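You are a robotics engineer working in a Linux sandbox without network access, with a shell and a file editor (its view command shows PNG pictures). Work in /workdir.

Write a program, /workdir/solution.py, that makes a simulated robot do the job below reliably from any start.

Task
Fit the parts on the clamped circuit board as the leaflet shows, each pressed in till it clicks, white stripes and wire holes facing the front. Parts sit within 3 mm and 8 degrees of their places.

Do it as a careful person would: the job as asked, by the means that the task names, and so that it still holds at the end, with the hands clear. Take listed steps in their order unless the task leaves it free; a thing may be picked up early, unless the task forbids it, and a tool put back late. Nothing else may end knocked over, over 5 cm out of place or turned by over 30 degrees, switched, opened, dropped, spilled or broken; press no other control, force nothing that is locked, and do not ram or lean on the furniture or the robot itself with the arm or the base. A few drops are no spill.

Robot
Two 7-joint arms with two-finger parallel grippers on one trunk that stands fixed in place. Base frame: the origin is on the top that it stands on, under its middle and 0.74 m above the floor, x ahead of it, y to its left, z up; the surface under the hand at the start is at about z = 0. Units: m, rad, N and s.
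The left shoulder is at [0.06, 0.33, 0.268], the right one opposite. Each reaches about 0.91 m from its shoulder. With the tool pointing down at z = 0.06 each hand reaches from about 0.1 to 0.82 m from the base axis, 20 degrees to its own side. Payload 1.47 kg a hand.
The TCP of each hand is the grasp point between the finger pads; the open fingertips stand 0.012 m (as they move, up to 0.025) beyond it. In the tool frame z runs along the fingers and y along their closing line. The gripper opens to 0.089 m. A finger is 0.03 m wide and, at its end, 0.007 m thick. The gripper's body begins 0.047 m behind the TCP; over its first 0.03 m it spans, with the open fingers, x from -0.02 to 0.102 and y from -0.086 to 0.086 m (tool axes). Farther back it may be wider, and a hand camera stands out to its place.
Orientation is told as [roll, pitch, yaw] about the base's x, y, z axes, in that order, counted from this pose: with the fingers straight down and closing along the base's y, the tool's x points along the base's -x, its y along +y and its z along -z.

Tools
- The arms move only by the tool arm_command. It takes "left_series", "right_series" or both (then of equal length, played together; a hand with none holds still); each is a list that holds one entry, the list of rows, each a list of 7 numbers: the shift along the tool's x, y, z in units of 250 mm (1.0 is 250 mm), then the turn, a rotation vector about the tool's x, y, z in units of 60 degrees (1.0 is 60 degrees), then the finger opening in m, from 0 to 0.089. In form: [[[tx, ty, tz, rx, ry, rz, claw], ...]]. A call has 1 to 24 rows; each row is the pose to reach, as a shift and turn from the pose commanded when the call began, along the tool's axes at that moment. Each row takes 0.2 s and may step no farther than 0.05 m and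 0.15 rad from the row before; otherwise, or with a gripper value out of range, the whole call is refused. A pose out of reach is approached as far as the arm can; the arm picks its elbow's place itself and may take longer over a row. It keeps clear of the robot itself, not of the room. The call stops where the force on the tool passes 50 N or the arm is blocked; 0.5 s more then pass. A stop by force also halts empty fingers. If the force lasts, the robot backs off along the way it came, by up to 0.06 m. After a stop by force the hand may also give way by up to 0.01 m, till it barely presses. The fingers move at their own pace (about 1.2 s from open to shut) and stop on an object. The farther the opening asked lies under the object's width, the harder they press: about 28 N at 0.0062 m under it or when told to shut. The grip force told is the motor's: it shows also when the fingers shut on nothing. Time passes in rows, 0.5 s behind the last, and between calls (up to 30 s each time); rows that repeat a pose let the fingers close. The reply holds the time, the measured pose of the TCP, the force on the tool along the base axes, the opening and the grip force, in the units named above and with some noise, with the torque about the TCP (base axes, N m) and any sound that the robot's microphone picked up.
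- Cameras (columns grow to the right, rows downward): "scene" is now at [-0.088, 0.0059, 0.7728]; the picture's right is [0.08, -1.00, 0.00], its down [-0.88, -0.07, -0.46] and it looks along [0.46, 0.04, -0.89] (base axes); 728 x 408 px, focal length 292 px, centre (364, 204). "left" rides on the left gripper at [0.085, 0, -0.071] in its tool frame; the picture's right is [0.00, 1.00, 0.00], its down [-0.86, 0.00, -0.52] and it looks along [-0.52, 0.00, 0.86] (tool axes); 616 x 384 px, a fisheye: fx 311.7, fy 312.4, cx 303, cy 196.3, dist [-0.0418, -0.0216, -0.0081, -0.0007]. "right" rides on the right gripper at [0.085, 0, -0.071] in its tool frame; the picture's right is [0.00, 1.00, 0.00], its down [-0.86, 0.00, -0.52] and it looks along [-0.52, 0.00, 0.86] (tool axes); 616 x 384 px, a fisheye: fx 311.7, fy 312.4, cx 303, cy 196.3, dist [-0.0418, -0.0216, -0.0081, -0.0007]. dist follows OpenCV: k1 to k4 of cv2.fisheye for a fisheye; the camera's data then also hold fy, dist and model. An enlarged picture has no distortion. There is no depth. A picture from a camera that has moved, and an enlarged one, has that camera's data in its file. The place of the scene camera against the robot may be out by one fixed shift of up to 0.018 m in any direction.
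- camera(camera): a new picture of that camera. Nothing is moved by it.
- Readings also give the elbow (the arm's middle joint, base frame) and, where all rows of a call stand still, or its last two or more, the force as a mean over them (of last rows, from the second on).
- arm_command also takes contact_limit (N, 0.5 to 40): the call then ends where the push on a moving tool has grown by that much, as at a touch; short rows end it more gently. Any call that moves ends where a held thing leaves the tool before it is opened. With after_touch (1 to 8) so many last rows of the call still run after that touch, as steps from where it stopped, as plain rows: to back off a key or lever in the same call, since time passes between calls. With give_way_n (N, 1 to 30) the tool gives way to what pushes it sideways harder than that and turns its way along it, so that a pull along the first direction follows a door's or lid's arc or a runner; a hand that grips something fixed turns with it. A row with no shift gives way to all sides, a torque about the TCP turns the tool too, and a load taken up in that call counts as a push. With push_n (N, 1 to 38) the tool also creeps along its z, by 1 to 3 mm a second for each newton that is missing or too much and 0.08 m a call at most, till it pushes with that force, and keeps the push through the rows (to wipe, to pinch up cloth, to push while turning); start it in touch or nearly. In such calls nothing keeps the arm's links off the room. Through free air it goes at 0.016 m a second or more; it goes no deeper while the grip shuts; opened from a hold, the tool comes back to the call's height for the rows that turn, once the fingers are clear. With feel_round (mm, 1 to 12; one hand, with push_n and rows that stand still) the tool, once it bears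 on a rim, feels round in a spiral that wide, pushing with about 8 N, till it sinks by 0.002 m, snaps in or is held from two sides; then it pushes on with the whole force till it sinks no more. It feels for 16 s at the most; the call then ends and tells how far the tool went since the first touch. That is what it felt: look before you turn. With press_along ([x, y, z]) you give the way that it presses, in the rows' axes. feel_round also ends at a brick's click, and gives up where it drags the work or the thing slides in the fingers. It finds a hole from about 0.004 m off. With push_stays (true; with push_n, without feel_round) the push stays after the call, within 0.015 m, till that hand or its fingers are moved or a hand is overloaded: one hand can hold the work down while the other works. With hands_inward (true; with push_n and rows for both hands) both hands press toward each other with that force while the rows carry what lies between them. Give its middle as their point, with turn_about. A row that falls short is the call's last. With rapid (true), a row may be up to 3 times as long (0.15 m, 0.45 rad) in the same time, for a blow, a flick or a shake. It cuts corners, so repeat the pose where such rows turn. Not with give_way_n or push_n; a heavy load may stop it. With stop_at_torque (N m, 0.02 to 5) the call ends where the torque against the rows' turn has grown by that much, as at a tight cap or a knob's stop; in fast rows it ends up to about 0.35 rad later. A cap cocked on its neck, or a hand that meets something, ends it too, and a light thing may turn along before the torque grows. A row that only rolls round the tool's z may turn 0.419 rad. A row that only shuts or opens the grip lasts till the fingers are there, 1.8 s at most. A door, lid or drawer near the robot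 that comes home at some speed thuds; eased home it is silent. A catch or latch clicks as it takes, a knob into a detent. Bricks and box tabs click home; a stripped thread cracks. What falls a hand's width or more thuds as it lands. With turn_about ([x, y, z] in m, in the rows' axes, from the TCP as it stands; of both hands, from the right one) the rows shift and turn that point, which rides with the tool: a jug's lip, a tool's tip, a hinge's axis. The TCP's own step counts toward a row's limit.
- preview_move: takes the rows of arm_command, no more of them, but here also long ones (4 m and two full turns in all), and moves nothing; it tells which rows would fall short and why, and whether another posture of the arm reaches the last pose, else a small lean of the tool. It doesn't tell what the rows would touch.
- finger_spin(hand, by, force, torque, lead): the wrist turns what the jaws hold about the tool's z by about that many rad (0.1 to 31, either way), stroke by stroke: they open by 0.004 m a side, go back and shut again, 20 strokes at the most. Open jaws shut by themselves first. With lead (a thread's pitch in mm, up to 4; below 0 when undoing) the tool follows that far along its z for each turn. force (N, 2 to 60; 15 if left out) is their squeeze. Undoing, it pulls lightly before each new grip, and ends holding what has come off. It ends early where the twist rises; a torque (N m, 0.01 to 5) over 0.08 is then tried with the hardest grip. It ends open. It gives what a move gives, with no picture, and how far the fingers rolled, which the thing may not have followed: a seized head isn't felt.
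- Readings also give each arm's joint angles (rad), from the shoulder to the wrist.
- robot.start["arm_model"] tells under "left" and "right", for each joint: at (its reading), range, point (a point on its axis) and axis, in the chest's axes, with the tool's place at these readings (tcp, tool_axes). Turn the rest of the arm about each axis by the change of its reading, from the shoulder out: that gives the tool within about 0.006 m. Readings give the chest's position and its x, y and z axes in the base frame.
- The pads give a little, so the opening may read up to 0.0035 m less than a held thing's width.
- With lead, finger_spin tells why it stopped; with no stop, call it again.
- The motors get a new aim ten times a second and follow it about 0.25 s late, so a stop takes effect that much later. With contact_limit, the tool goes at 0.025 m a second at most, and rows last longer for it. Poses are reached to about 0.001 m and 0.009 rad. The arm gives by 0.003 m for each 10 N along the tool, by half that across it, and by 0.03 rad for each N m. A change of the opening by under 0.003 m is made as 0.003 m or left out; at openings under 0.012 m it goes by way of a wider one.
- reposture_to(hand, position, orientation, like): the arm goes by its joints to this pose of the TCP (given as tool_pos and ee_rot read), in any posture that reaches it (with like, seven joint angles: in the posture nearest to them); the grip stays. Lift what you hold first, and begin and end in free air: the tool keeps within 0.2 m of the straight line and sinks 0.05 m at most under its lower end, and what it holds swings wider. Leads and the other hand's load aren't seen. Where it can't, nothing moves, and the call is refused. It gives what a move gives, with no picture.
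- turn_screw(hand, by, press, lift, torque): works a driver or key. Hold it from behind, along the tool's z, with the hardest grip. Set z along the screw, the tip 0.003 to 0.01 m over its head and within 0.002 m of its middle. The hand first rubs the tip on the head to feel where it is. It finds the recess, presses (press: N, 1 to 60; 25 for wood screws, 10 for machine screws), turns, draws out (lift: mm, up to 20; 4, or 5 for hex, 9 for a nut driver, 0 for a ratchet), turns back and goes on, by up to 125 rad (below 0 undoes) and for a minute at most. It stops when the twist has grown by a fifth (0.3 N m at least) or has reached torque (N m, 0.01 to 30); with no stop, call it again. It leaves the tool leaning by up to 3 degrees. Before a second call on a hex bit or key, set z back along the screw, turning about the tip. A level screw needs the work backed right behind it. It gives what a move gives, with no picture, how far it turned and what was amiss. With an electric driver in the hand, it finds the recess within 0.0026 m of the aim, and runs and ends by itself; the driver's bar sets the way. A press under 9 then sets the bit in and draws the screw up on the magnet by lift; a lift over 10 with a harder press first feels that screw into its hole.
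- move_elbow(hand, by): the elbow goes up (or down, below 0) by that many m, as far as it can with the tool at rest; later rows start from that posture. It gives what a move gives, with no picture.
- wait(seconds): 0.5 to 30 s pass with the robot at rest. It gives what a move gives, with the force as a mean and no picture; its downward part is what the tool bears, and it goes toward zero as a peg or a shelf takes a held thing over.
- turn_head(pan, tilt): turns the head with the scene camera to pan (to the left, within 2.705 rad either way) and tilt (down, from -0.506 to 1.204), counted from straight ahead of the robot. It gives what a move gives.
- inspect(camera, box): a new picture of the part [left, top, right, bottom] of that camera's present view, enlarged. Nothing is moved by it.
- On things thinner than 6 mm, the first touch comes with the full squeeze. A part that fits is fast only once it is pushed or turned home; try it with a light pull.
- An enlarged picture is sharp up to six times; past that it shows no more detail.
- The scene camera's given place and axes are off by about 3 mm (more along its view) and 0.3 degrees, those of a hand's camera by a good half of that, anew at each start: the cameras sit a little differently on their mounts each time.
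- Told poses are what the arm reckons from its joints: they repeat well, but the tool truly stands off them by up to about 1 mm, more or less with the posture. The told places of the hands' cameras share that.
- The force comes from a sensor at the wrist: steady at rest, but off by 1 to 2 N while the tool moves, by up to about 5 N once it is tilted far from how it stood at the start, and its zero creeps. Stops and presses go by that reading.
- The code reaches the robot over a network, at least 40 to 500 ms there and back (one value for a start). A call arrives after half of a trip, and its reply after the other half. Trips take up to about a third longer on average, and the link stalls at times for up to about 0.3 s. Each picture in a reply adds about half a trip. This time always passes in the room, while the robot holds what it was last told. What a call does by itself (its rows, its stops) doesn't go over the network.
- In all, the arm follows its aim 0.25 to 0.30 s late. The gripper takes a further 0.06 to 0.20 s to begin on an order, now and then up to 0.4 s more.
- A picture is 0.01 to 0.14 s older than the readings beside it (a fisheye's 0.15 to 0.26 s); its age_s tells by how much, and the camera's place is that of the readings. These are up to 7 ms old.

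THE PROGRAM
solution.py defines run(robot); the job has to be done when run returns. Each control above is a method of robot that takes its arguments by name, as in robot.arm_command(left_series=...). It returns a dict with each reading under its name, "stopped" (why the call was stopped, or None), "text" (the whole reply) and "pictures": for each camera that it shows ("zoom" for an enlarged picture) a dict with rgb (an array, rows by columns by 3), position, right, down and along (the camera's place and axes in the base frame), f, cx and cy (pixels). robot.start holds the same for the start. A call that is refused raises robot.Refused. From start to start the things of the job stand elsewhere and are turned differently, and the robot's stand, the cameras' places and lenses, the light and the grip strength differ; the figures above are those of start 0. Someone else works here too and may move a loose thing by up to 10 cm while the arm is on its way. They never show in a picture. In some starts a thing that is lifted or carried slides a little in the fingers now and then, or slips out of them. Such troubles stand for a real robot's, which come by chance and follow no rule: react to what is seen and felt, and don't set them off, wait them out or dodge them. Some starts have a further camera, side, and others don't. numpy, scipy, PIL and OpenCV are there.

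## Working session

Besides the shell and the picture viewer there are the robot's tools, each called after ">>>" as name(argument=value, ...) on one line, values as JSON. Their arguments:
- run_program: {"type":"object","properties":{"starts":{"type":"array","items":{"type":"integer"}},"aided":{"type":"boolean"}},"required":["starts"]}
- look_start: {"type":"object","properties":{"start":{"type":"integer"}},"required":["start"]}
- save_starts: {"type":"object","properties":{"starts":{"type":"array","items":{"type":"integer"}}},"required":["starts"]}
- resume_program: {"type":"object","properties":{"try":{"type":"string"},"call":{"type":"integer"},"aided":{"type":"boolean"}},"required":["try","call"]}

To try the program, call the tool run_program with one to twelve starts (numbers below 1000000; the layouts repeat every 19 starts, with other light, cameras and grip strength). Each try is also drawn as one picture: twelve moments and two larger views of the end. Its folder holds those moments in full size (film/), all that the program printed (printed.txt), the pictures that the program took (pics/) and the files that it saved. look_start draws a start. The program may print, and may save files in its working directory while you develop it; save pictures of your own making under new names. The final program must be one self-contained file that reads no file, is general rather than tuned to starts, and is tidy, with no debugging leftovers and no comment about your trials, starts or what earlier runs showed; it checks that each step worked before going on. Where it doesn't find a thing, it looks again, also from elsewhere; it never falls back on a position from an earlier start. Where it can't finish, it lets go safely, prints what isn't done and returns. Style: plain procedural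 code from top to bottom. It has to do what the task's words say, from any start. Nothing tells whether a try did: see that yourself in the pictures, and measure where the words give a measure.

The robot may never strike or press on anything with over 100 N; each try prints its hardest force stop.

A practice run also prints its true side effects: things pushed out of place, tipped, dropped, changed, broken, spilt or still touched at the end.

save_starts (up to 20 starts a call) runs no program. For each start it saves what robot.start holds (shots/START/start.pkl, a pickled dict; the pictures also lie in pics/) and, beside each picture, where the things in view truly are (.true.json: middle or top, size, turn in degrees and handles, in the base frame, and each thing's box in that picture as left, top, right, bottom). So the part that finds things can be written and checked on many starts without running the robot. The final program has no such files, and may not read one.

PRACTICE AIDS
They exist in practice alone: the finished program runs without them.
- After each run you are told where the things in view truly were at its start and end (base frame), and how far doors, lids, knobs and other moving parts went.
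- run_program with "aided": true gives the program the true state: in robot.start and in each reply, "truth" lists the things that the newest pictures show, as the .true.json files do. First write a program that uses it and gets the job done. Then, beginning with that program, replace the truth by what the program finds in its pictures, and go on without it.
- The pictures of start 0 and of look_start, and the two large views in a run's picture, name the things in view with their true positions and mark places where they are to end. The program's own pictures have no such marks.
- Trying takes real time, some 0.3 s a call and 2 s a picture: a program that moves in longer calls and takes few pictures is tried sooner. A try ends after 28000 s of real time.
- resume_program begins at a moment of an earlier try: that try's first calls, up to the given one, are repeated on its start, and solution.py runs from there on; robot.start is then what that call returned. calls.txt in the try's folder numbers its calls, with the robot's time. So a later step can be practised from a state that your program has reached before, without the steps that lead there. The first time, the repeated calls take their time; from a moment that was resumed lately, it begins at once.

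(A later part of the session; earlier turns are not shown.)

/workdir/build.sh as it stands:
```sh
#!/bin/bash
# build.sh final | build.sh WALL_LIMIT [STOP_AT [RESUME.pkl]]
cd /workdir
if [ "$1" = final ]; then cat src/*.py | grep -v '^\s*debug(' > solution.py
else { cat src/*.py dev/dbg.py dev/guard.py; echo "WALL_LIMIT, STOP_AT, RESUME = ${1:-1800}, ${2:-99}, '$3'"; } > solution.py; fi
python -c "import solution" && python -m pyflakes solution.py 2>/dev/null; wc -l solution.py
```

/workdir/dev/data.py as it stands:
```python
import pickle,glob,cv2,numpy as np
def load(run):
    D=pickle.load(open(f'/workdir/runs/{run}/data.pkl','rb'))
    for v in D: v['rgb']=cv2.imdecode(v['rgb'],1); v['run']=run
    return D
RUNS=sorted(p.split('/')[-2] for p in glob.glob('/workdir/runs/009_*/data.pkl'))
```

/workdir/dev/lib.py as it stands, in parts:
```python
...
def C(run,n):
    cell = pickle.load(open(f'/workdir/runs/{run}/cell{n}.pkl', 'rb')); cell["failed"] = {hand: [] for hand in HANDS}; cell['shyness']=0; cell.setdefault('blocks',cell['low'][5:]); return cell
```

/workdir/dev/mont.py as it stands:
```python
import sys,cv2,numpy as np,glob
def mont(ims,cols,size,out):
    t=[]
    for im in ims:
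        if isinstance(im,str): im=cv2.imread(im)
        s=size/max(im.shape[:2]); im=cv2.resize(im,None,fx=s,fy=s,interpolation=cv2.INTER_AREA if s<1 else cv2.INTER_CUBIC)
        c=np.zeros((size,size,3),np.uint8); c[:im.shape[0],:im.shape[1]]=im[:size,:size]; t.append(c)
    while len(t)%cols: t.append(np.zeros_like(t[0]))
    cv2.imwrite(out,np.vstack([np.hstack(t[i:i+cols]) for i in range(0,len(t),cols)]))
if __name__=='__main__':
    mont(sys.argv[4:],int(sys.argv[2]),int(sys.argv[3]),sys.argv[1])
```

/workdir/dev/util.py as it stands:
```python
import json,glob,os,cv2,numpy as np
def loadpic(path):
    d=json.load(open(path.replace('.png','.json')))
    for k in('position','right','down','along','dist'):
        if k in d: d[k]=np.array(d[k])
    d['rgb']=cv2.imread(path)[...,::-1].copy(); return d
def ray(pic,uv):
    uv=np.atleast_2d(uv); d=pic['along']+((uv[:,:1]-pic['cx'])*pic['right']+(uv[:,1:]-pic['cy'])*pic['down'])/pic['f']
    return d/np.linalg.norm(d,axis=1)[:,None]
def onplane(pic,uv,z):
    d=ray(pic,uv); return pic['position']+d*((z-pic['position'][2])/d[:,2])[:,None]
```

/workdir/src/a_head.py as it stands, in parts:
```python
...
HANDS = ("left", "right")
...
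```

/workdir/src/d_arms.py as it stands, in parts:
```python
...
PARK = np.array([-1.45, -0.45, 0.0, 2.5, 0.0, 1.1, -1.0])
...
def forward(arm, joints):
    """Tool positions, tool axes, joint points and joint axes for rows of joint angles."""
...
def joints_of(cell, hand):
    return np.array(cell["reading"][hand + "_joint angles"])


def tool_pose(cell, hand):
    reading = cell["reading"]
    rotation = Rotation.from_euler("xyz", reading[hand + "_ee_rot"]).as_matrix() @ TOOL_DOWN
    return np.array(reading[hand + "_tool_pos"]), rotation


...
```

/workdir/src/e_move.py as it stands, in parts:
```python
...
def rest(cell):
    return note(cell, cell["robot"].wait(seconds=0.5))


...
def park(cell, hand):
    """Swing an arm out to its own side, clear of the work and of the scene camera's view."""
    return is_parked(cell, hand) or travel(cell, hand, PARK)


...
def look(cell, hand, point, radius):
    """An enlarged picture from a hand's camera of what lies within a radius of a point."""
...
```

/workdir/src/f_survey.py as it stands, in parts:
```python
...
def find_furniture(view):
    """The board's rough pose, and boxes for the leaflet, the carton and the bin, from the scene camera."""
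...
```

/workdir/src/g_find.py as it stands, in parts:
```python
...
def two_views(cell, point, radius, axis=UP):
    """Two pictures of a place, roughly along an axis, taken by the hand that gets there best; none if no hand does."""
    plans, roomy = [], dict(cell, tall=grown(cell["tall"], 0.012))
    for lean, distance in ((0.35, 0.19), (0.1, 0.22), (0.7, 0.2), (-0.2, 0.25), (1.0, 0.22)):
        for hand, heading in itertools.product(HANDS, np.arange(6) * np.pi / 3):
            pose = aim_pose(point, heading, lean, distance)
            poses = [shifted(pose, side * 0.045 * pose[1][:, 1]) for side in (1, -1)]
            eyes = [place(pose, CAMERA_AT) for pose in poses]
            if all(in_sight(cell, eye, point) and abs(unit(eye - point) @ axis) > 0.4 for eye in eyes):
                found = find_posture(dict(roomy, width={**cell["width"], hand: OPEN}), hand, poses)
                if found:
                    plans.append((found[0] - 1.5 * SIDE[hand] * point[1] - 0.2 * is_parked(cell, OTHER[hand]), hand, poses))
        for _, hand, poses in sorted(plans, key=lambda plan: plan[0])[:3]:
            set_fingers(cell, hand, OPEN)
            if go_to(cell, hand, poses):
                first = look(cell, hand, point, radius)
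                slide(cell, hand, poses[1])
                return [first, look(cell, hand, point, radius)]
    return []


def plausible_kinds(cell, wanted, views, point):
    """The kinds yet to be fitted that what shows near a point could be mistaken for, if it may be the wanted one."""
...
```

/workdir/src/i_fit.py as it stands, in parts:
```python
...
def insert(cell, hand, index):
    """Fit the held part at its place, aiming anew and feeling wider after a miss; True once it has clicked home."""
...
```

View /workdir/runs/054_start14/film.png

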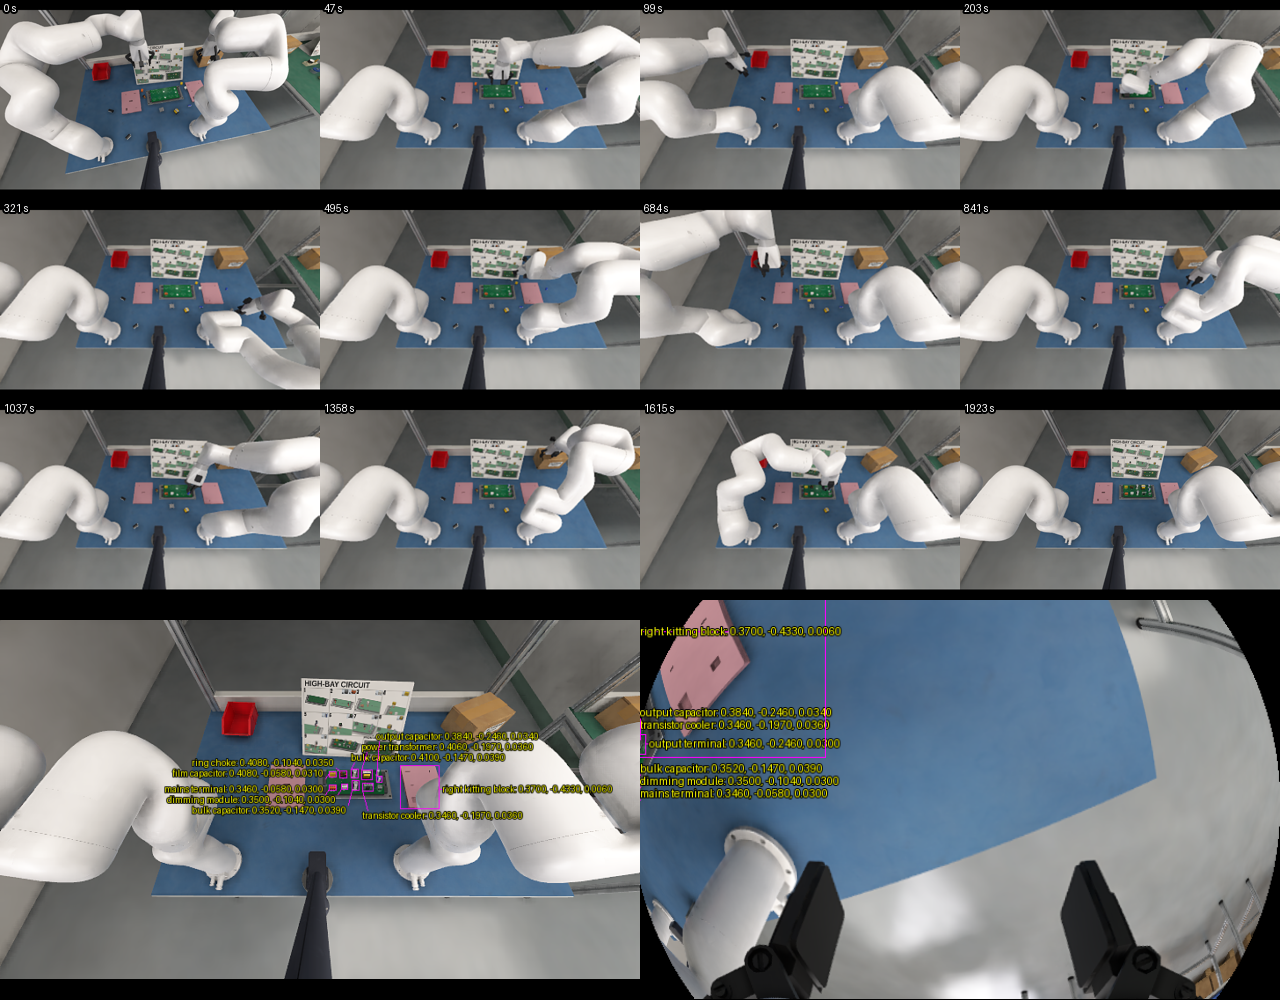

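```bash
cd /workdir; sed -n '/===== 6/,/===== 7/p' runs/054_start14/log.txt | cut -c1-200 | head -40; sed -n 176,200p runs/054_start14/trace.txt | cut -c1-150; cat src/f_survey.py; sed -n '140,221p' src/e_move.py
```

```text
160 ===== 6 ring choke t 1334.3 wall 199
167 examine d015 ring choke [ 0.384 -0.263  0.036] -> None -99
173 examine d016 ring choke [ 0.345 -0.27   0.036] -> None -99
179 examine d017 ring choke [ 0.419 -0.271  0.036] -> None -99
182 swing right [ 0.691 -0.591  0.103] [-0.426  0.653  0.009  1.6    0.248  0.581 -0.606] 1357.9 stopped (right hand): the force on the tool passed its limit at 50 N (the readings are from after the s
182 no way right [-0.414  0.483  0.005  1.775  0.251  0.576 -0.6  ] [-0.426  0.653  0.009  1.6    0.248  0.581 -0.606]
183 no way right [-0.264  0.524 -0.049  1.724 -0.386  0.642  1.014] [-0.272  0.555 -0.036  1.738 -0.378  0.622  1.031]
184 swing right [ 0.691 -0.591  0.103] [-0.834  0.722  0.505  1.598 -0.296  0.588 -0.27 ] 1362.0 stopped (right hand): the force on the tool passed its limit at 50 N (the readings are from after the s
184 no way right [-0.272  0.513 -0.04   1.742 -0.384  0.63   0.976] [-0.834  0.722  0.505  1.598 -0.296  0.588 -0.27 ]
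185 no way right [-0.26   0.522 -0.051  1.731 -0.375  0.637  1.011] [-0.272  0.555 -0.036  1.738 -0.378  0.622  1.031]
186 swing right [ 0.68  -0.583  0.131] [-0.366  0.722 -0.005  1.308 -0.069  1.036  0.71 ] 1364.2 stopped (right hand): the force on the tool passed its limit at 50 N (the readings are from after the s
186 no way right [-0.293  0.546 -0.017  1.667 -0.311  0.714  0.951] [-0.366  0.722 -0.005  1.308 -0.069  1.036  0.71 ]
187 no way right [-0.424  0.632  0.016  1.606  0.232  0.586 -0.59 ] [-0.426  0.653  0.009  1.6    0.248  0.581 -0.606]
193 fits {'ring choke': -51}
193 fits {'ring choke': -53}
193 fits {'ring choke': -54}
193 fits {'ring choke': -48}
193 fits {'ring choke': -51}
193 examine d018 ring choke [ 0.71  -0.546  0.012] -> None -99
218 map d019 
    [ 0.212 -0.213] 0.99 [38.05  0.    0.43  0.    0.  ] 
    [ 0.251 -0.102] 0.97 [34.64  0.    0.    0.    0.48] 
    [0.093 0.167] 0.89 [29.05  0.    0.    0.   -0.51] 
    [0.311 0.286] 0.84 [27.2   0.    0.    0.   -0.48] 
    [ 0.448 -0.305] 0.76 [22.89  0.    0.    0.   -0.11] 
    [0.39  0.019] 0.72 [24.25  0.44  0.15  0.   -0.41] 
    [0.708 0.062] 0.62 [18.55  0.    0.    0.   -0.08]
224 fits {'ring choke': 57}
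224 examine d020 ring choke [0.39  0.019 0.012] -> ring choke 59 [0.391 0.019 0.01 ] tilt 102
224 plan ring choke {'merit': np.float64(2.2169202524251346), 'tips': array([0.411, 0.026, 0.005]), 'width': np.float64(0.020000000000000007), 'opening': np.float64(0.027000000000000007), 'role': 'foo
228 last look d021 right 80.0 [-1.2  1.  -0. ] [0.  0.1 0.1]
230 close in None [ 0.2 -0.1 -0.2]
231 grip right ring choke 0.02 0.0201 27.6
232 load [[ 0.3   0.1  -0.1 ]
 [-0.02  0.03  0.  ]]
240 slipped 68 80
240 skewed 80 79
240 in hand d022 right 80.0 [-4.1 -0.1  2. ] [-0.  -0.8 -0. ]
240 taking [-42.934   0.     18.231] 0.012603682412467383 332.0
242 close in None [0.3 0.3 0.5]
176 w211 tNone inspect camera=right 
177 w212 t1350.9 arm_command r3x[0.0, -90.1, -0.5, -0.1, 0.2, 0.2, 89.0] | r p[389.2, -310.1, 127.4] F[0.5, 0.2, 1.8] w88.7 g0.0 
178 w212 t1352.0 wait seconds=0.5 | l p[100.1, 660.9, 217.9] F[1.9, 0.2, 0.5] w29.6 g0.0 | r p[389.4, -309.8, 127.1] F[0.5, 0.4, 1.4] w88.7 g0.1 
179 w213 tNone inspect camera=right 
180 w214 t1354.0 reposture_to | r p[318.8, -305.2, 176.5] F[0.5, 0.1, 1.3] w88.7 g0.0 
181 w216 t1356.7 reposture_to | r p[632.9, -552.5, 152.8] F[0.6, 0.0, 1.1] w88.7 g0.1 
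182 w216 t1357.9 reposture_to | r p[659.1, -570.2, 134.9] F[1.2, 1.0, 3.2] w88.7 g0.4 STOP stopped (right hand): the force on the tool passed its limi
183 w218 t1360.6 reposture_to | r p[665.7, -558.5, 127.7] F[-7.1, -2.3, 32.0] w90.4 g3.9 
184 w219 t1362.0 reposture_to | r p[663.5, -556.9, 127.3] F[-1.8, 2.4, 5.9] w89.6 g1.8 STOP stopped (right hand): the force on the tool passed its lim
185 w220 t1363.0 reposture_to | r p[664.8, -556.8, 126.7] F[-9.3, 0.3, 31.4] w90.4 g3.6 
186 w221 t1364.2 reposture_to | r p[667.0, -558.2, 127.6] F[0.2, 0.5, 4.9] w89.6 g1.8 STOP stopped (right hand): the force on the tool passed its limi
187 w223 t1367.1 reposture_to | r p[693.5, -586.4, 114.1] F[-7.6, 8.5, 18.6] w83.1 g0.1 
188 w225 t1369.9 reposture_to | r p[662.1, -551.9, 102.8] F[0.6, 0.2, 1.3] w88.7 g0.0 
189 w225 t1371.0 wait seconds=0.5 | l p[99.9, 660.9, 217.9] F[1.8, 0.2, 0.5] w29.6 g0.1 | r p[662.1, -552.0, 102.7] F[0.7, 0.3, 1.5] w88.7 g0.1 
190 w226 tNone inspect camera=right 
191 w227 t1372.5 arm_command r3x[0.1, -89.6, 0.6, -0.3, 0.1, 0.1, 89.0] | r p[693.5, -534.5, 100.2] F[-3.8, 1.9, 3.7] w88.7 g0.1 STOP stopped in row 3
192 w228 t1373.6 wait seconds=0.5 | l p[100.1, 660.9, 217.8] F[1.8, 0.0, 0.4] w29.6 g0.0 | r p[693.2, -535.1, 99.4] F[-3.8, 1.6, 3.3] w88.7 g0.6 
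193 w229 tNone inspect camera=right 
194 w238 t1382.0 reposture_to | r p[100.0, -660.5, 217.9] F[0.4, 0.4, 1.4] w88.7 g0.1 
195 w238 t1383.1 wait seconds=0.5 | l p[100.1, 660.9, 217.8] F[1.6, 0.1, 0.5] w29.6 g0.1 | r p[100.3, -660.9, 218.0] F[0.3, 0.2, 1.2] w88.7 g0.1 
196 w239 tNone camera camera=scene 
197 w240 tNone inspect camera=scene 
198 w241 t1385.5 arm_command l1x[0.0, 0.0, 0.0, 0.0, 0.0, 0.0, 89.0] | l p[100.1, 660.9, 217.8] F[1.8, 0.2, 0.6] w88.7 g0.1 
199 w242 t1387.7 reposture_to | l p[268.6, 523.9, 315.5] F[2.0, 0.6, 0.6] w88.7 g0.0 
200 w243 t1388.8 wait seconds=0.5 | l p[268.6, 524.0, 315.6] F[1.8, 0.6, 0.6] w88.7 g0.1 | r p[100.3, -660.8, 218.0] F[0.4, 0.4, 1.2] w88.7 g0.1 


# ---------------------------------------------------------------- surveying the table

TABLE = box((np.zeros(3), np.eye(3)), (-2000, -2000, -100), (2000, 2000, 0))
FIXTURE = [((-149, -70, 0), (149, 70, 9)), ((-115, -59, 0), (115, 59, 24)), ((-130, -49, 0), (130, 49, 24)),
           ((-130, -26, 0), (-111, 26, 28)), ((111, -26, 0), (130, 26, 28))]
BLOCK = (-100, -75, 0), (100, 75, 12)
CARTON = (-75, -110, 0), (75, 110, 120)
BIN = (-85, -60, 0), (85, 60, 75)
LEAFLET_LEAN = turn([0, 0.47, 0])
MAP_PITCH = 2.0
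MAP_POSE = np.array([0.37, 0.0, 0.012]), np.eye(3)
MAP_HALF = np.array([380, 760])
LOOKOUTS = [(0.2, 0.55, 0.0), (0.45, 0.42, 0.0), (0.3, 0.1, np.pi)]


def standing(x, y, yaw=0.0):
    return np.array([x, y, 0.0]), turn(UP * yaw)


def fit_outline(maps, corners, guesses):
    """The pose on the table at which a convex shape covers the most weight in (view, weights) pairs."""
    def gain(spot):
        total = 0.0
        for view, weights in maps:
            mask = np.zeros(weights.shape, np.uint8)
            pixels = np.clip(project(view, place(standing(*spot), corners)), -1e4, 1e4)
            cv2.fillConvexPoly(mask, cv2.convexHull(np.round(16 * pixels).astype(np.int32)), 1, shift=4)
            total += weights[mask > 0].sum()
        return total

    best, spot = max((gain(guess), guess) for guess in guesses)
    for step in (0.016, 0.008, 0.004, 0.002, 0.001):
        moves = step * np.vstack([np.diag([1, 1, 6]), -np.diag([1, 1, 6])])
        while (trial := max((gain(spot + move), tuple(spot + move)) for move in moves))[0] > best:
            best, spot = trial
    return standing(*spot), best


def grid_of(xs, ys, step=0.04):
    return list(itertools.product(np.arange(*xs, step), np.arange(*ys, step), [0.0]))


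def find_furniture(view):
    """The board's rough pose, and boxes for the leaflet, the carton and the bin, from the scene camera."""
    seen = colours(view)
    (middle, _), _ = fit_outline([(view, seen["green"] - 0.3)], corners_of((-58, -115, 24), (58, 115, 24)),
                                 grid_of((0.15, 0.55), (-0.4, 0.4)))
    behind = middle[0] + 0.1, middle[0] + 0.45
    nearness = np.linspace(0, 1, len(seen["mat"]))[:, None]
    white = seen["plain"] * ramp(seen["light"], 0.1, 0.4)
    leaflet, _ = fit_outline([(view, (white - 1.5 * seen["mat"]) * nearness)],
                             corners_of((0, -210, 0), (0, 210, 297)) @ LEAFLET_LEAN.T, grid_of(behind, (-0.4, 0.4)))
    boxes = [box((leaflet[0], leaflet[1] @ LEAFLET_LEAN), (-12, -216, -15), (130, 216, 302))]
    for colour, (low, high) in (("brown", CARTON), ("red", BIN)):
        pose, gain = fit_outline([(view, seen[colour] - 0.15 - 0.5 * seen["mat"])], corners_of(low, high),
                                 grid_of(behind, (-0.8, 0.8)))
        if gain > 100:
            boxes.append(box(pose, np.subtract(low, 6), np.add(high, 6)))
    return (middle + UP * BOARD_TOP, turn(-UP * np.pi / 2)), boxes


def fixture_boxes(board):
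    return [box(shifted(board, -UP * board[0][2]), low, high) for low, high in FIXTURE]


def fitted_boxes(cell):
    return [part["box"] for part in cell["fitted"]]


def floor_under(cell, point):
    """Height of the table, the fixture or the block under a point."""
    column = point * (1, 1, 0) + np.outer(np.arange(25) * MM, UP)
    return column[box_distance(column, [TABLE] + cell["low"]) < 0.5 * MM, 2].max()


def find_blocks(views, board):
    """Boxes for the two pink kitting blocks, one on each side of the board."""
    maps = [(view, view["colours"]["pink"] - view["colours"]["mat"]) for view in views]
    boxes = []
    for side in (1, -1):
        x, y = board[0][0], board[0][1] + 0.3 * side
        near = [(view, weights) for view, weights in maps if in_picture(view, project(view, [x, y, 0]), -100)]
        pose, gain = fit_outline(near, corners_of(*BLOCK), grid_of((x - 0.1, x + 0.11), (y - 0.1, y + 0.11), 0.05))
        if gain > 1000:
            boxes.append(box(pose, *BLOCK))
    return boxes


def robot_balls(cell):
    """Rows of (x, y, z, radius) that cover the whole robot as it stands."""
    arms = [body_balls(cell, hand, joints_of(cell, hand)) for hand in HANDS]
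    return np.vstack([np.column_stack([middles[0], radii]) for middles, radii in arms] + [trunk_balls(cell)])


def map_points():
    x, y = np.meshgrid(*(np.arange(-half, half + 1, MAP_PITCH) for half in MAP_HALF))
    return place(MAP_POSE, np.stack([x, y, 0 * x], -1) * MM)


def table_map(cell, view):
    """Layers over the map of the table: how well this view shows each place, and what it shows there."""
    points = map_points()
    pixels = project(view, points)
    ahead, below = (points - view["at"]) @ view["axes"][:, 2], (points - view["at"]) @ view["axes"][:, 1]
    clear = in_picture(view, pixels) & (ahead > 0) & (below < 0.5 * ahead)
    rays = unit(points[clear] - view["at"])
    leaflet, *containers = cell["tall"]
    free = ~meets_boxes(view["at"], points[clear], [leaflet] + grown(containers, 0.012) + grown(fitted_boxes(cell), 0.004))
    free &= ~meets_balls(view["at"], points[clear], view["robot"])
    fixture = np.zeros_like(clear)
    fixture[clear] = meets_boxes(view["at"], points[clear], grown(fixture_boxes(cell["board"]), 0.003))
    weight = np.zeros(clear.shape, np.float32)
    weight[clear] = free * rays[:, 2] ** 16
    seen = {name: sample(layer.astype(np.float32), pixels) for name, layer in view["colours"].items()}
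    vivid = np.maximum(seen["orange"] + seen["yellow"], seen["blue"])
    odd = np.where(fixture, vivid, np.maximum(1 - seen["mat"] - seen["rosy"], vivid))
    layers = [1 + 0 * odd, odd, seen["mat"], seen["orange"], seen["yellow"], seen["blue"], seen["light"]]
    return np.array(layers) * weight


def fixture_changes(cell, view):
    """Over the map of the table: where the scene camera shows something on the fixture that was not there at first."""
    points = map_points() + 0.018 * UP
    first, pixels = cell["bare fixture"], project(view, points)
    near = box_distance(points * (1, 1, 0), fixture_boxes(cell["board"])[:1]) < 0.015
    near[near] = ~meets_boxes(view["at"], points[near], grown(fitted_boxes(cell), 0.005))
    change = sample(shades(view, 1.5), pixels) - sample(shades(first, 1.5), project(first, points))
    return near * ramp(np.linalg.norm(change - np.median(change[near], 0), axis=2), 0.15, 0.35)


def find_spots(cell, views, changes):
    """The places where something lies on the table, each with a box round it and its looks."""
    weight, *layers = sum(table_map(cell, view) for view in views)
    odd, mat, *looks = np.array(layers) / (weight + 1e-4)
    table = np.zeros(odd.shape, np.uint8)
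    patches = cv2.morphologyEx((mat > 0.6).astype(np.uint8), cv2.MORPH_OPEN, np.ones((15, 15), np.uint8))
    cv2.fillConvexPoly(table, cv2.convexHull(cv2.findNonZero(patches)), 1)
    for hand in HANDS:
        table[np.linalg.norm((map_points() - cell["arm"][hand]["points"][0])[..., :2], axis=2) < 0.078] = 0
    odd = np.maximum(odd * cv2.erode(table, np.ones((7, 7), np.uint8)), changes)
    solid = cv2.morphologyEx((odd > 0.55).astype(np.uint8), cv2.MORPH_OPEN, np.ones((3, 3), np.uint8))
    heat = cv2.GaussianBlur(odd * solid, (0, 0), 3.5)
    rows, columns = np.nonzero(solid)
    cells = np.column_stack([columns, rows]) * MAP_PITCH - MAP_HALF
    heat, spots = heat[rows, columns], []
    while len(heat) and heat.max() > 0.15:
        away = np.linalg.norm(cells - cells[heat.argmax()], axis=1)
        own = (away < 24) & (heat > 0)
        middle, sides, angle = cv2.minAreaRect(cells[own].astype(np.float32))
        pose = standing(*(MAP_POSE[0][:2] + np.array(middle) * MM), np.radians(angle))
        half, floor = np.array(sides) / 2 + 1, floor_under(cell, pose[0])
        spots.append({"point": pose[0] + UP * (floor + 0.012), "kind": None, "strength": heat.max(), "tried": set(),
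                      "box": box(pose, (*-half, 0), (*half, floor / MM + min(36, min(sides) + 10))),
                      "looks": [np.sqrt(own.sum()) * MAP_PITCH] + [layer[rows[own], columns[own]].mean() for layer in looks]})
        heat[away < 27] = 0
    debug("map", odd, weight, spots)
    return spots


def look_round(cell):
    """Pictures of the whole table from both hands; each round takes them from other places."""
    turns = cell["rounds"]
    cell["rounds"] += 1
    aside = 0.05 * min(turns, 1) * np.array([np.cos(2.4 * turns), np.sin(2.4 * turns), 0])
    views = []
    for hand in HANDS:
        set_fingers(cell, hand, OPEN)
        for x, y, heading in LOOKOUTS:
            point = np.array([x, y * SIDE[hand], 0]) + aside
            if any(go_to(cell, hand, [aim_pose(point, heading + change, 0.35, 0.42)]) for change in (0, 0.6, -0.6, 1.2, -1.2)):
                views.append(dict(look(cell, hand, point, 0.4), robot=robot_balls(cell)))
    return views


def view_scene(cell):
    """With both arms parked: the scene camera's picture, and an enlarged one of the fixture. Renews the furniture."""
    for hand in HANDS:
        park(cell, hand)
    rest(cell)
    picture = cell["robot"].camera(camera="scene")["pictures"]["scene"]
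    whole = as_view(picture, picture["position"] + cell["scene error"], None)
    board, cell["tall"] = find_furniture(whole)
    return board, as_view(enlarged(cell, "scene", project(whole, board[0]), 0.21 * whole["f"]), whole["at"], None)


def survey(cell, views, changes):
    """Renew the places of the blocks and of the loose things; a thing that has stayed in its place stays known."""
    for view in views:
        view["colours"] = colours(view)
    cell["blocks"] = find_blocks(views, cell["board"])
    cell["low"] = fixture_boxes(cell["board"]) + cell["blocks"]
    earlier, cell["loose"] = cell["loose"], []
    for spot in find_spots(cell, views, changes):
        same = [thing for thing in earlier if np.linalg.norm((thing["point"] - spot["point"])[:2]) < 0.014]
        if not same:
            cell["loose"].append(dict(spot, fresh=bool(earlier)))
        elif same[0]["kind"] is None:
            cell["loose"].append(dict(spot, tried=same[0]["tried"]))
        elif not any(thing is same[0] for thing in cell["loose"]):
            cell["loose"].append(same[0])


def survey_again(cell):
    fixture = view_scene(cell)[1]
    survey(cell, look_round(cell), fixture_changes(cell, fixture))
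    cell["stale"] = False


def measure_board(cell):
    """The board's pose from its solder rings, or None."""
    for heading, hand in itertools.product((np.pi, 2.2, -2.2), HANDS[::-1]):
        if go_to(cell, hand, [aim_pose(cell["board"][0], heading, 0.2, 0.24)]):
            view, board = look(cell, hand, cell["board"][0], 0.13), cell["board"]
            for reach, yaws in ((40, np.radians(np.arange(-6, 6.1, 0.5))), (3, (0,))):
                board, count = fit_board(view, board, *find_rings(view, board, HOLES, reach, yaws), (0, 0, 0.3, 0))
            debug("board", board[0], count)
            if count >= 12:
                return board
    return None


def learn_cell(cell):
    """Find the furniture, the board and the loose things, and calibrate the cameras; False without a board."""
    note(cell, cell["robot"].turn_head(pan=0.0, tilt=1.1))
    cell["board"], fixture = view_scene(cell)
    views = look_round(cell)
    for hand in HANDS:
        own = [view for view in views if view["camera"] == hand]
        if own:
            cell["mat"][hand], cell["mount"][hand] = np.median([view["mat"] for view in own], 0), find_mount(own)
        for view in own:
            view.update(at=place(view["tool"], cell["mount"][hand]), mat=mat_tone(view["rgb"], cell["mat"][hand]))
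    board = measure_board(cell)
    if board is None:
        return False
    error = (board[0] - cell["board"][0]) * (1, 1, 0)
    cell["tall"] = [(middle + error, axes, half) for middle, axes, half in cell["tall"]]
    cell["board"], cell["scene error"], cell["bare fixture"] = board, error, dict(fixture, at=fixture["at"] + error)
    survey(cell, views, 0)
    debug("cell", {h: ((m - CAMERA_AT) / MM).round(1) for h, m in cell["mount"].items()}, error / MM, [(m - a[:, 0] * (h[0] - .012)) for m, a, h in cell["tall"][:1]])
    return True
def swing(cell, hand, joints, pose=None, splits=2):
    """One move by the joints; a move that the robot refuses is tried in halves."""
    if pose is None:
        position, rotation, _, _ = forward(cell["arm"][hand], joints)
        pose = position[0], rotation[0]
    angles = Rotation.from_matrix(pose[1] @ TOOL_DOWN).as_euler("xyz")
    try:
        reply = cell["robot"].reposture_to(hand=hand, position=pose[0].tolist(), orientation=angles.tolist(),
                                           like=joints.tolist())
    except cell["robot"].Refused:
        debug("refused", hand, joints_of(cell, hand), joints)
        halfway = (joints_of(cell, hand) + joints) / 2
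        return splits > 0 and swing(cell, hand, halfway, None, splits - 1) and swing(cell, hand, joints, pose, splits - 1)
    note(cell, reply)
    if reply["stopped"]:
        cell["stale"] = True
    debug("swing", hand, pose[0], joints, reply["time_s"], reply["stopped"])
    return np.linalg.norm(tool_pose(cell, hand)[0] - pose[0]) < 0.01


def travel(cell, hand, joints, pose=None):
    """Bring an arm to a posture through free air; a posture that it fails to reach is avoided from then on."""
    path = plan_path(cell, hand, joints)
    if path and all(swing(cell, hand, stop) for stop in path[:-1]) and swing(cell, hand, joints, pose):
        return True
    debug("no way" if path else "no path", hand, joints_of(cell, hand), joints)
    avoid(cell, hand, joints)
    return False


def is_parked(cell, hand):
    return np.abs(joints_of(cell, hand) - PARK)[[1, 3]].max() < 0.3 and joints_of(cell, hand)[0] < -1.0


def park(cell, hand):
    """Swing an arm out to its own side, clear of the work and of the scene camera's view."""
    return is_parked(cell, hand) or travel(cell, hand, PARK)


def go_to(cell, hand, poses):
    """Travel to the first pose, in a posture from which the others can be reached; an idle other arm is parked."""
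    found = find_posture(cell, hand, poses)
    if found is None:
        return False
    if not cell["holds"][OTHER[hand]]:
        park(cell, OTHER[hand])
    return travel(cell, hand, found[1], poses[0])


def aim_pose(point, heading, lean, distance):
    """Tool pose with its x axis toward a heading, leaning so far, whose camera looks at a point."""
    rotation = turn(UP * heading) @ turn([0, -lean, 0]) @ np.diag([1.0, -1.0, -1.0])
    return point - rotation @ (CAMERA_AT + distance * CAMERA_AXES[:, 2]), rotation


def as_view(picture, at, mat):
    """A picture with its camera's pose and the mat's tone in it."""
    axes = Rotation.from_matrix(np.stack([picture["right"], picture["down"], picture["along"]], 1)).as_matrix()
    return {"rgb": picture["rgb"], "at": np.array(at), "axes": axes, "f": picture["f"],
            "centre": np.array([picture["cx"], picture["cy"]]), "mat": mat_tone(picture["rgb"], mat)}


def enlarged(cell, camera, middle, half):
    """An enlarged picture of a square round a pixel, kept within the camera's view."""
    size = np.array(cell["lens"][camera]["rgb"].shape[1::-1])
    half = np.clip(half, 52, size[1] / 2 - 1)
    middle = np.clip(middle, half, size - half)
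    area = np.concatenate([middle - half, middle + half]).round().astype(int).tolist()
    return cell["robot"].inspect(camera=camera, box=area)["pictures"]["zoom"]


def look(cell, hand, point, radius):
    """An enlarged picture from a hand's camera of what lies within a radius of a point."""
    rest(cell)
    lens = cell["lens"][hand]
    tool = tool_pose(cell, hand)
    ray = (place(invert(tool), point) - CAMERA_AT) @ CAMERA_AXES
    off_axis = np.arctan2(np.hypot(ray[0], ray[1]), ray[2])
    middle = np.array([lens["cx"], lens["cy"]]) + lens["f"] * off_axis * unit(ray[:2])
    picture = enlarged(cell, hand, middle, lens["f"] * np.arctan(radius / np.linalg.norm(ray)))
    view = as_view(picture, place(tool, cell["mount"][hand]), cell["mat"][hand])
    return dict(view, camera=hand, tool=tool, width=cell["width"][hand])
```

```bash
cd /workdir/dev; cat > t12.py <<'E'
from lib import *
for run,n in (('053_start14',0),('053_start14',5),('054_start14',6),('054_start14',7)):
    c=C(run,n); print(run,n)
    for m,a,h in c['tall']: print('  tall',m.round(3),h.round(3),round(np.degrees(np.arctan2(a[1,0],a[0,0]))))
    for o in c['loose']:
        if o['point'][0]>0.5: print('  loose',o['point'].round(3),o['kind'],np.round(o.get('looks',0),2),o.get('strength'),o.get('fresh'))
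E
python t12.py
```

```text
053_start14 0
  tall [ 0.649 -0.147  0.101] [0.071 0.216 0.158] -2
  tall [ 0.72  -0.656  0.06 ] [0.081 0.116 0.066] 6
  tall [0.729 0.369 0.038] [0.091 0.066 0.044] -4
053_start14 5
  tall [ 0.648 -0.147  0.101] [0.071 0.216 0.158] -3
  tall [ 0.723 -0.657  0.06 ] [0.081 0.116 0.066] 4
  tall [0.729 0.369 0.038] [0.091 0.066 0.044] -4
054_start14 6
  tall [ 0.65  -0.148  0.101] [0.071 0.216 0.158] -3
  tall [ 0.799 -0.688  0.06 ] [0.081 0.116 0.066] -32
  tall [0.731 0.368 0.038] [0.091 0.066 0.044] -4
  loose [ 0.654 -0.568  0.012] None [41.81  0.55  0.43  0.   -0.1 ] 0.999175 True
  loose [ 0.657 -0.602  0.012] None [32.86  0.52  0.48  0.    0.13] 0.9988364 True
  loose [ 0.69  -0.564  0.012] None [32.19  0.6   0.39  0.   -0.29] 0.99882996 True
  loose [ 0.659 -0.63   0.012] None [32.86  0.52  0.47  0.    0.14] 0.99828106 True
  loose [ 0.653 -0.659  0.012] None [32.19  0.3   0.21  0.    0.26] 0.99551487 True
  loose [ 0.692 -0.598  0.012] None [21.73  0.56  0.44  0.    0.19] 0.99232256 True
  loose [ 0.71  -0.546  0.012] None [26.    0.48  0.35  0.   -0.36] 0.9746669 True
  loose [ 0.649 -0.689  0.012] None [25.38  0.19  0.11  0.    0.25] 0.95914185 True
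  loose [ 0.633 -0.549  0.012] None [15.49  0.25  0.16  0.   -0.37] 0.7925217 True
  loose [ 0.685 -0.633  0.012] None [9.17 0.61 0.39 0.   0.2 ] 0.74188524 True
  loose [ 0.645 -0.717  0.012] None [16.12  0.34  0.24  0.    0.11] 0.72473973 True
  loose [ 0.668 -0.54   0.012] None [ 8.94  0.1   0.1   0.   -0.58] 0.7200775 True
  loose [ 0.629 -0.592  0.012] None [ 7.48  0.15  0.08  0.   -0.23] 0.6663242 True
  loose [ 0.631 -0.621  0.012] None [ 6.93  0.13  0.09  0.   -0.25] 0.66192627 True
  loose [ 0.709 -0.579  0.012] None [ 3.46  0.59  0.41  0.   -0.25] 0.6101425 True
  loose [ 0.726 -0.534  0.012] None [ 2.    0.    0.    0.   -0.72] 0.26675373 True
054_start14 7
  tall [ 0.648 -0.147  0.101] [0.071 0.216 0.158] -3
  tall [ 0.7   -0.727  0.06 ] [0.081 0.116 0.066] 28
  tall [0.729 0.369 0.038] [0.091 0.066 0.044] -4
  loose [0.708 0.062 0.012] None [18.55  0.    0.    0.   -0.08] 0.62333155 True
```

```bash
cd /workdir; grep -n "camera=scene" runs/054_start14/trace.txt | head; ls runs/054_start14/pics | grep scene | head; sed -n 1,22p runs/054_start14/trace.txt | cut -c1-140; grep -n "swing\|no way\|no path" runs/054_start14/log.txt | head -8 | cut -c1-150
```

```text
9:9 w9 tNone camera camera=scene 
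10:10 w10 tNone inspect camera=scene 
196:196 w239 tNone camera camera=scene 
197:197 w240 tNone inspect camera=scene 
758_scene.json
758_scene.png
949_scene.json
949_scene.png
1 w1 t1086.0 arm_command r1x[0.0, 0.0, 0.0, 0.0, 0.0, 0.0, 89.0] | r p[340.4, -343.8, 102.6] F[0.8, 0.5, 1.5] w88.7 g0.0 
2 w4 t1092.8 reposture_to | r p[260.6, -282.2, 102.8] F[0.7, 0.6, 1.3] w88.7 g0.1 
3 w5 t1093.8 wait seconds=0.5 | l p[99.4, 661.1, 218.3] F[0.4, -0.5, -0.3] w88.7 g0.0 | r p[260.6, -282.2, 102.8] F[0.6, 0.6, 1.3] w88.7 g0.
4 w6 tNone inspect camera=right 
5 w6 t1095.3 arm_command r3x[0.2, -89.8, 0.5, -0.2, 0.1, 0.2, 89.0] | r p[260.1, -372.1, 101.9] F[0.1, 0.7, 1.6] w88.7 g0.2 
6 w7 t1096.4 wait seconds=0.5 | l p[99.4, 661.1, 218.3] F[0.3, -0.2, -0.1] w88.7 g0.1 | r p[260.0, -372.1, 101.8] F[0.4, 0.6, 1.4] w88.7 g0.
7 w7 tNone inspect camera=right 
8 w8 t1097.8 wait seconds=0.5 | l p[99.4, 661.1, 218.3] F[0.4, -0.5, -0.1] w88.7 g0.0 | r p[260.0, -372.1, 101.8] F[0.4, 0.6, 1.5] w88.7 g0.
9 w9 tNone camera camera=scene 
10 w10 tNone inspect camera=scene 
11 w10 t1099.2 arm_command l1x[0.0, 0.0, 0.0, 0.0, 0.0, 0.0, 89.0] | l p[99.4, 661.1, 218.3] F[0.3, -0.5, -0.3] w88.7 g0.0 
12 w11 t1100.7 reposture_to | l p[177.1, 540.7, 315.6] F[0.5, 0.4, -0.2] w88.7 g0.1 
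13 w11 t1101.8 wait seconds=0.5 | l p[177.2, 541.5, 315.9] F[0.8, 0.3, -0.5] w88.7 g0.1 | r p[260.0, -372.1, 101.8] F[0.5, 0.6, 1.5] w88.7 g
14 w12 tNone inspect camera=left 
15 w13 t1103.9 reposture_to | l p[426.9, 411.0, 316.2] F[0.4, 0.0, -0.3] w88.7 g0.1 
16 w14 t1105.0 wait seconds=0.5 | l p[426.8, 411.0, 316.1] F[0.3, 0.0, -0.3] w88.7 g0.1 | r p[260.0, -372.0, 101.8] F[0.5, 0.4, 1.4] w88.7 g
17 w15 tNone inspect camera=left 
18 w16 t1108.3 reposture_to | l p[225.0, 91.1, 316.4] F[0.5, -0.3, -0.2] w88.7 g0.0 
19 w17 t1109.4 wait seconds=0.5 | l p[225.3, 91.3, 316.3] F[0.4, -0.2, -0.1] w88.7 g0.0 | r p[260.0, -372.1, 101.8] F[0.6, 0.5, 1.3] w88.7 g
20 w18 tNone inspect camera=left 
21 w19 t1111.9 reposture_to | l p[363.1, 410.4, 317.0] F[0.4, -0.2, 0.1] w88.7 g0.1 
22 w20 t1114.1 reposture_to | l p[99.1, 661.3, 217.9] F[0.5, 0.3, -0.1] w88.7 g0.0 
122:182 swing right [ 0.691 -0.591  0.103] [-0.426  0.653  0.009  1.6    0.248  0.581 -0.606] 1357.9 stopped (right hand): the force on the tool passe
123:182 no way right [-0.414  0.483  0.005  1.775  0.251  0.576 -0.6  ] [-0.426  0.653  0.009  1.6    0.248  0.581 -0.606]
124:183 no way right [-0.264  0.524 -0.049  1.724 -0.386  0.642  1.014] [-0.272  0.555 -0.036  1.738 -0.378  0.622  1.031]
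125:184 swing right [ 0.691 -0.591  0.103] [-0.834  0.722  0.505  1.598 -0.296  0.588 -0.27 ] 1362.0 stopped (right hand): the force on the tool passe
126:184 no way right [-0.272  0.513 -0.04   1.742 -0.384  0.63   0.976] [-0.834  0.722  0.505  1.598 -0.296  0.588 -0.27 ]
127:185 no way right [-0.26   0.522 -0.051  1.731 -0.375  0.637  1.011] [-0.272  0.555 -0.036  1.738 -0.378  0.622  1.031]
128:186 swing right [ 0.68  -0.583  0.131] [-0.366  0.722 -0.005  1.308 -0.069  1.036  0.71 ] 1364.2 stopped (right hand): the force on the tool passe
129:186 no way right [-0.293  0.546 -0.017  1.667 -0.311  0.714  0.951] [-0.366  0.722 -0.005  1.308 -0.069  1.036  0.71 ]
```

```bash
cd /workdir; cat > /tmp/e.py <<'E'
import sys; sys.path.insert(0,'dev'); from ed import *
sub(M,'''    return np.abs(joints_of(cell, hand) - PARK)[[1, 3]].max() < 0.3 and joints_of(cell, hand)[0] < -1.0
''','''    away = np.linalg.norm(tool_pose(cell, hand)[0] - forward(cell["arm"][hand], PARK)[0][0])
    return away < 0.03 and np.abs(joints_of(cell, hand) - PARK)[[1, 3]].max() < 0.3 and joints_of(cell, hand)[0] < -1.0
''')
sub(S,'''    """With both arms parked: the scene camera's picture, and an enlarged one of the fixture. Renews the furniture."""
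    for hand in HANDS:
        park(cell, hand)
    rest(cell)
''','''    """The board's rough pose and an enlarged picture of the fixture; with both arms out of view, renews the furniture."""
    in_clear = all([park(cell, hand) for hand in HANDS])
    rest(cell)
''')
sub(S,'''    board, cell["tall"] = find_furniture(whole)
''','''    board, furniture = find_furniture(whole)
    if in_clear or not cell["rounds"]:
        cell["tall"] = furniture
''')
sub(F,'''                return [first, look(cell, hand, point, radius)]
    return []
''','''                return [first, look(cell, hand, point, radius)]
            if cell["reading"]["stopped"]:
                return []
    return []
''')
E
python /tmp/e.py; grep -n "is_parked" src/*.py; grep -c "" runs/046*/log.txt; grep -h "swing" runs/046*/log.txt | grep -E "\[ ?0\.(099|1|101) +-?0\.66" | awk '{print $3,$7,$8,$9,$10,$11}' | sort | uniq -c | sort -rn | head -5; grep -h "reposture_to" runs/046*/trace.txt runs/053*/trace.txt | grep -oE "p\[[0-9.]+, -?6[0-9][0-9]\.[0-9], 2[0-9][0-9]" | awk -F'[[, ]+' '{printf "%d %d %d\n",$2/5,$3/5,$4/5}' | sort | uniq -c | sort -rn | head
```

```text
src/e_move.py:170:def is_parked(cell, hand):
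src/e_move.py:177:    return is_parked(cell, hand) or travel(cell, hand, PARK)
src/g_find.py:50:                    plans.append((found[0] - 1.5 * SIDE[hand] * point[1] - 0.2 * is_parked(cell, OTHER[hand]), hand, poses))
src/h_grasp.py:152:                cost = 0.3 * found[0] + 0.05 * is_parked(cell, hand) + 0.3 * abs(thing["point"][1] - 0.3 * SIDE[hand])
src/h_grasp.py:235:    if not is_parked(cell, OTHER[hand]):
runs/046_start101/log.txt:680
runs/046_start102/log.txt:479
runs/046_start103/log.txt:517
runs/046_start104/log.txt:465
runs/046_start105/log.txt:655
runs/046_start106/log.txt:627
    309 19 132 43
    263 20 -132 43
    156 20 132 43
    104 19 -132 43
      7 20 -131 43
      6 19 131 43
      6 19 -131 43
      2 55 126 50
      2 20 131 43
      2 20 -132 53
```

```bash
cd /workdir; ./build.sh 4000; rm -rf keep/src055; cp -r src keep/src055
```

```text
2204 solution.py
```

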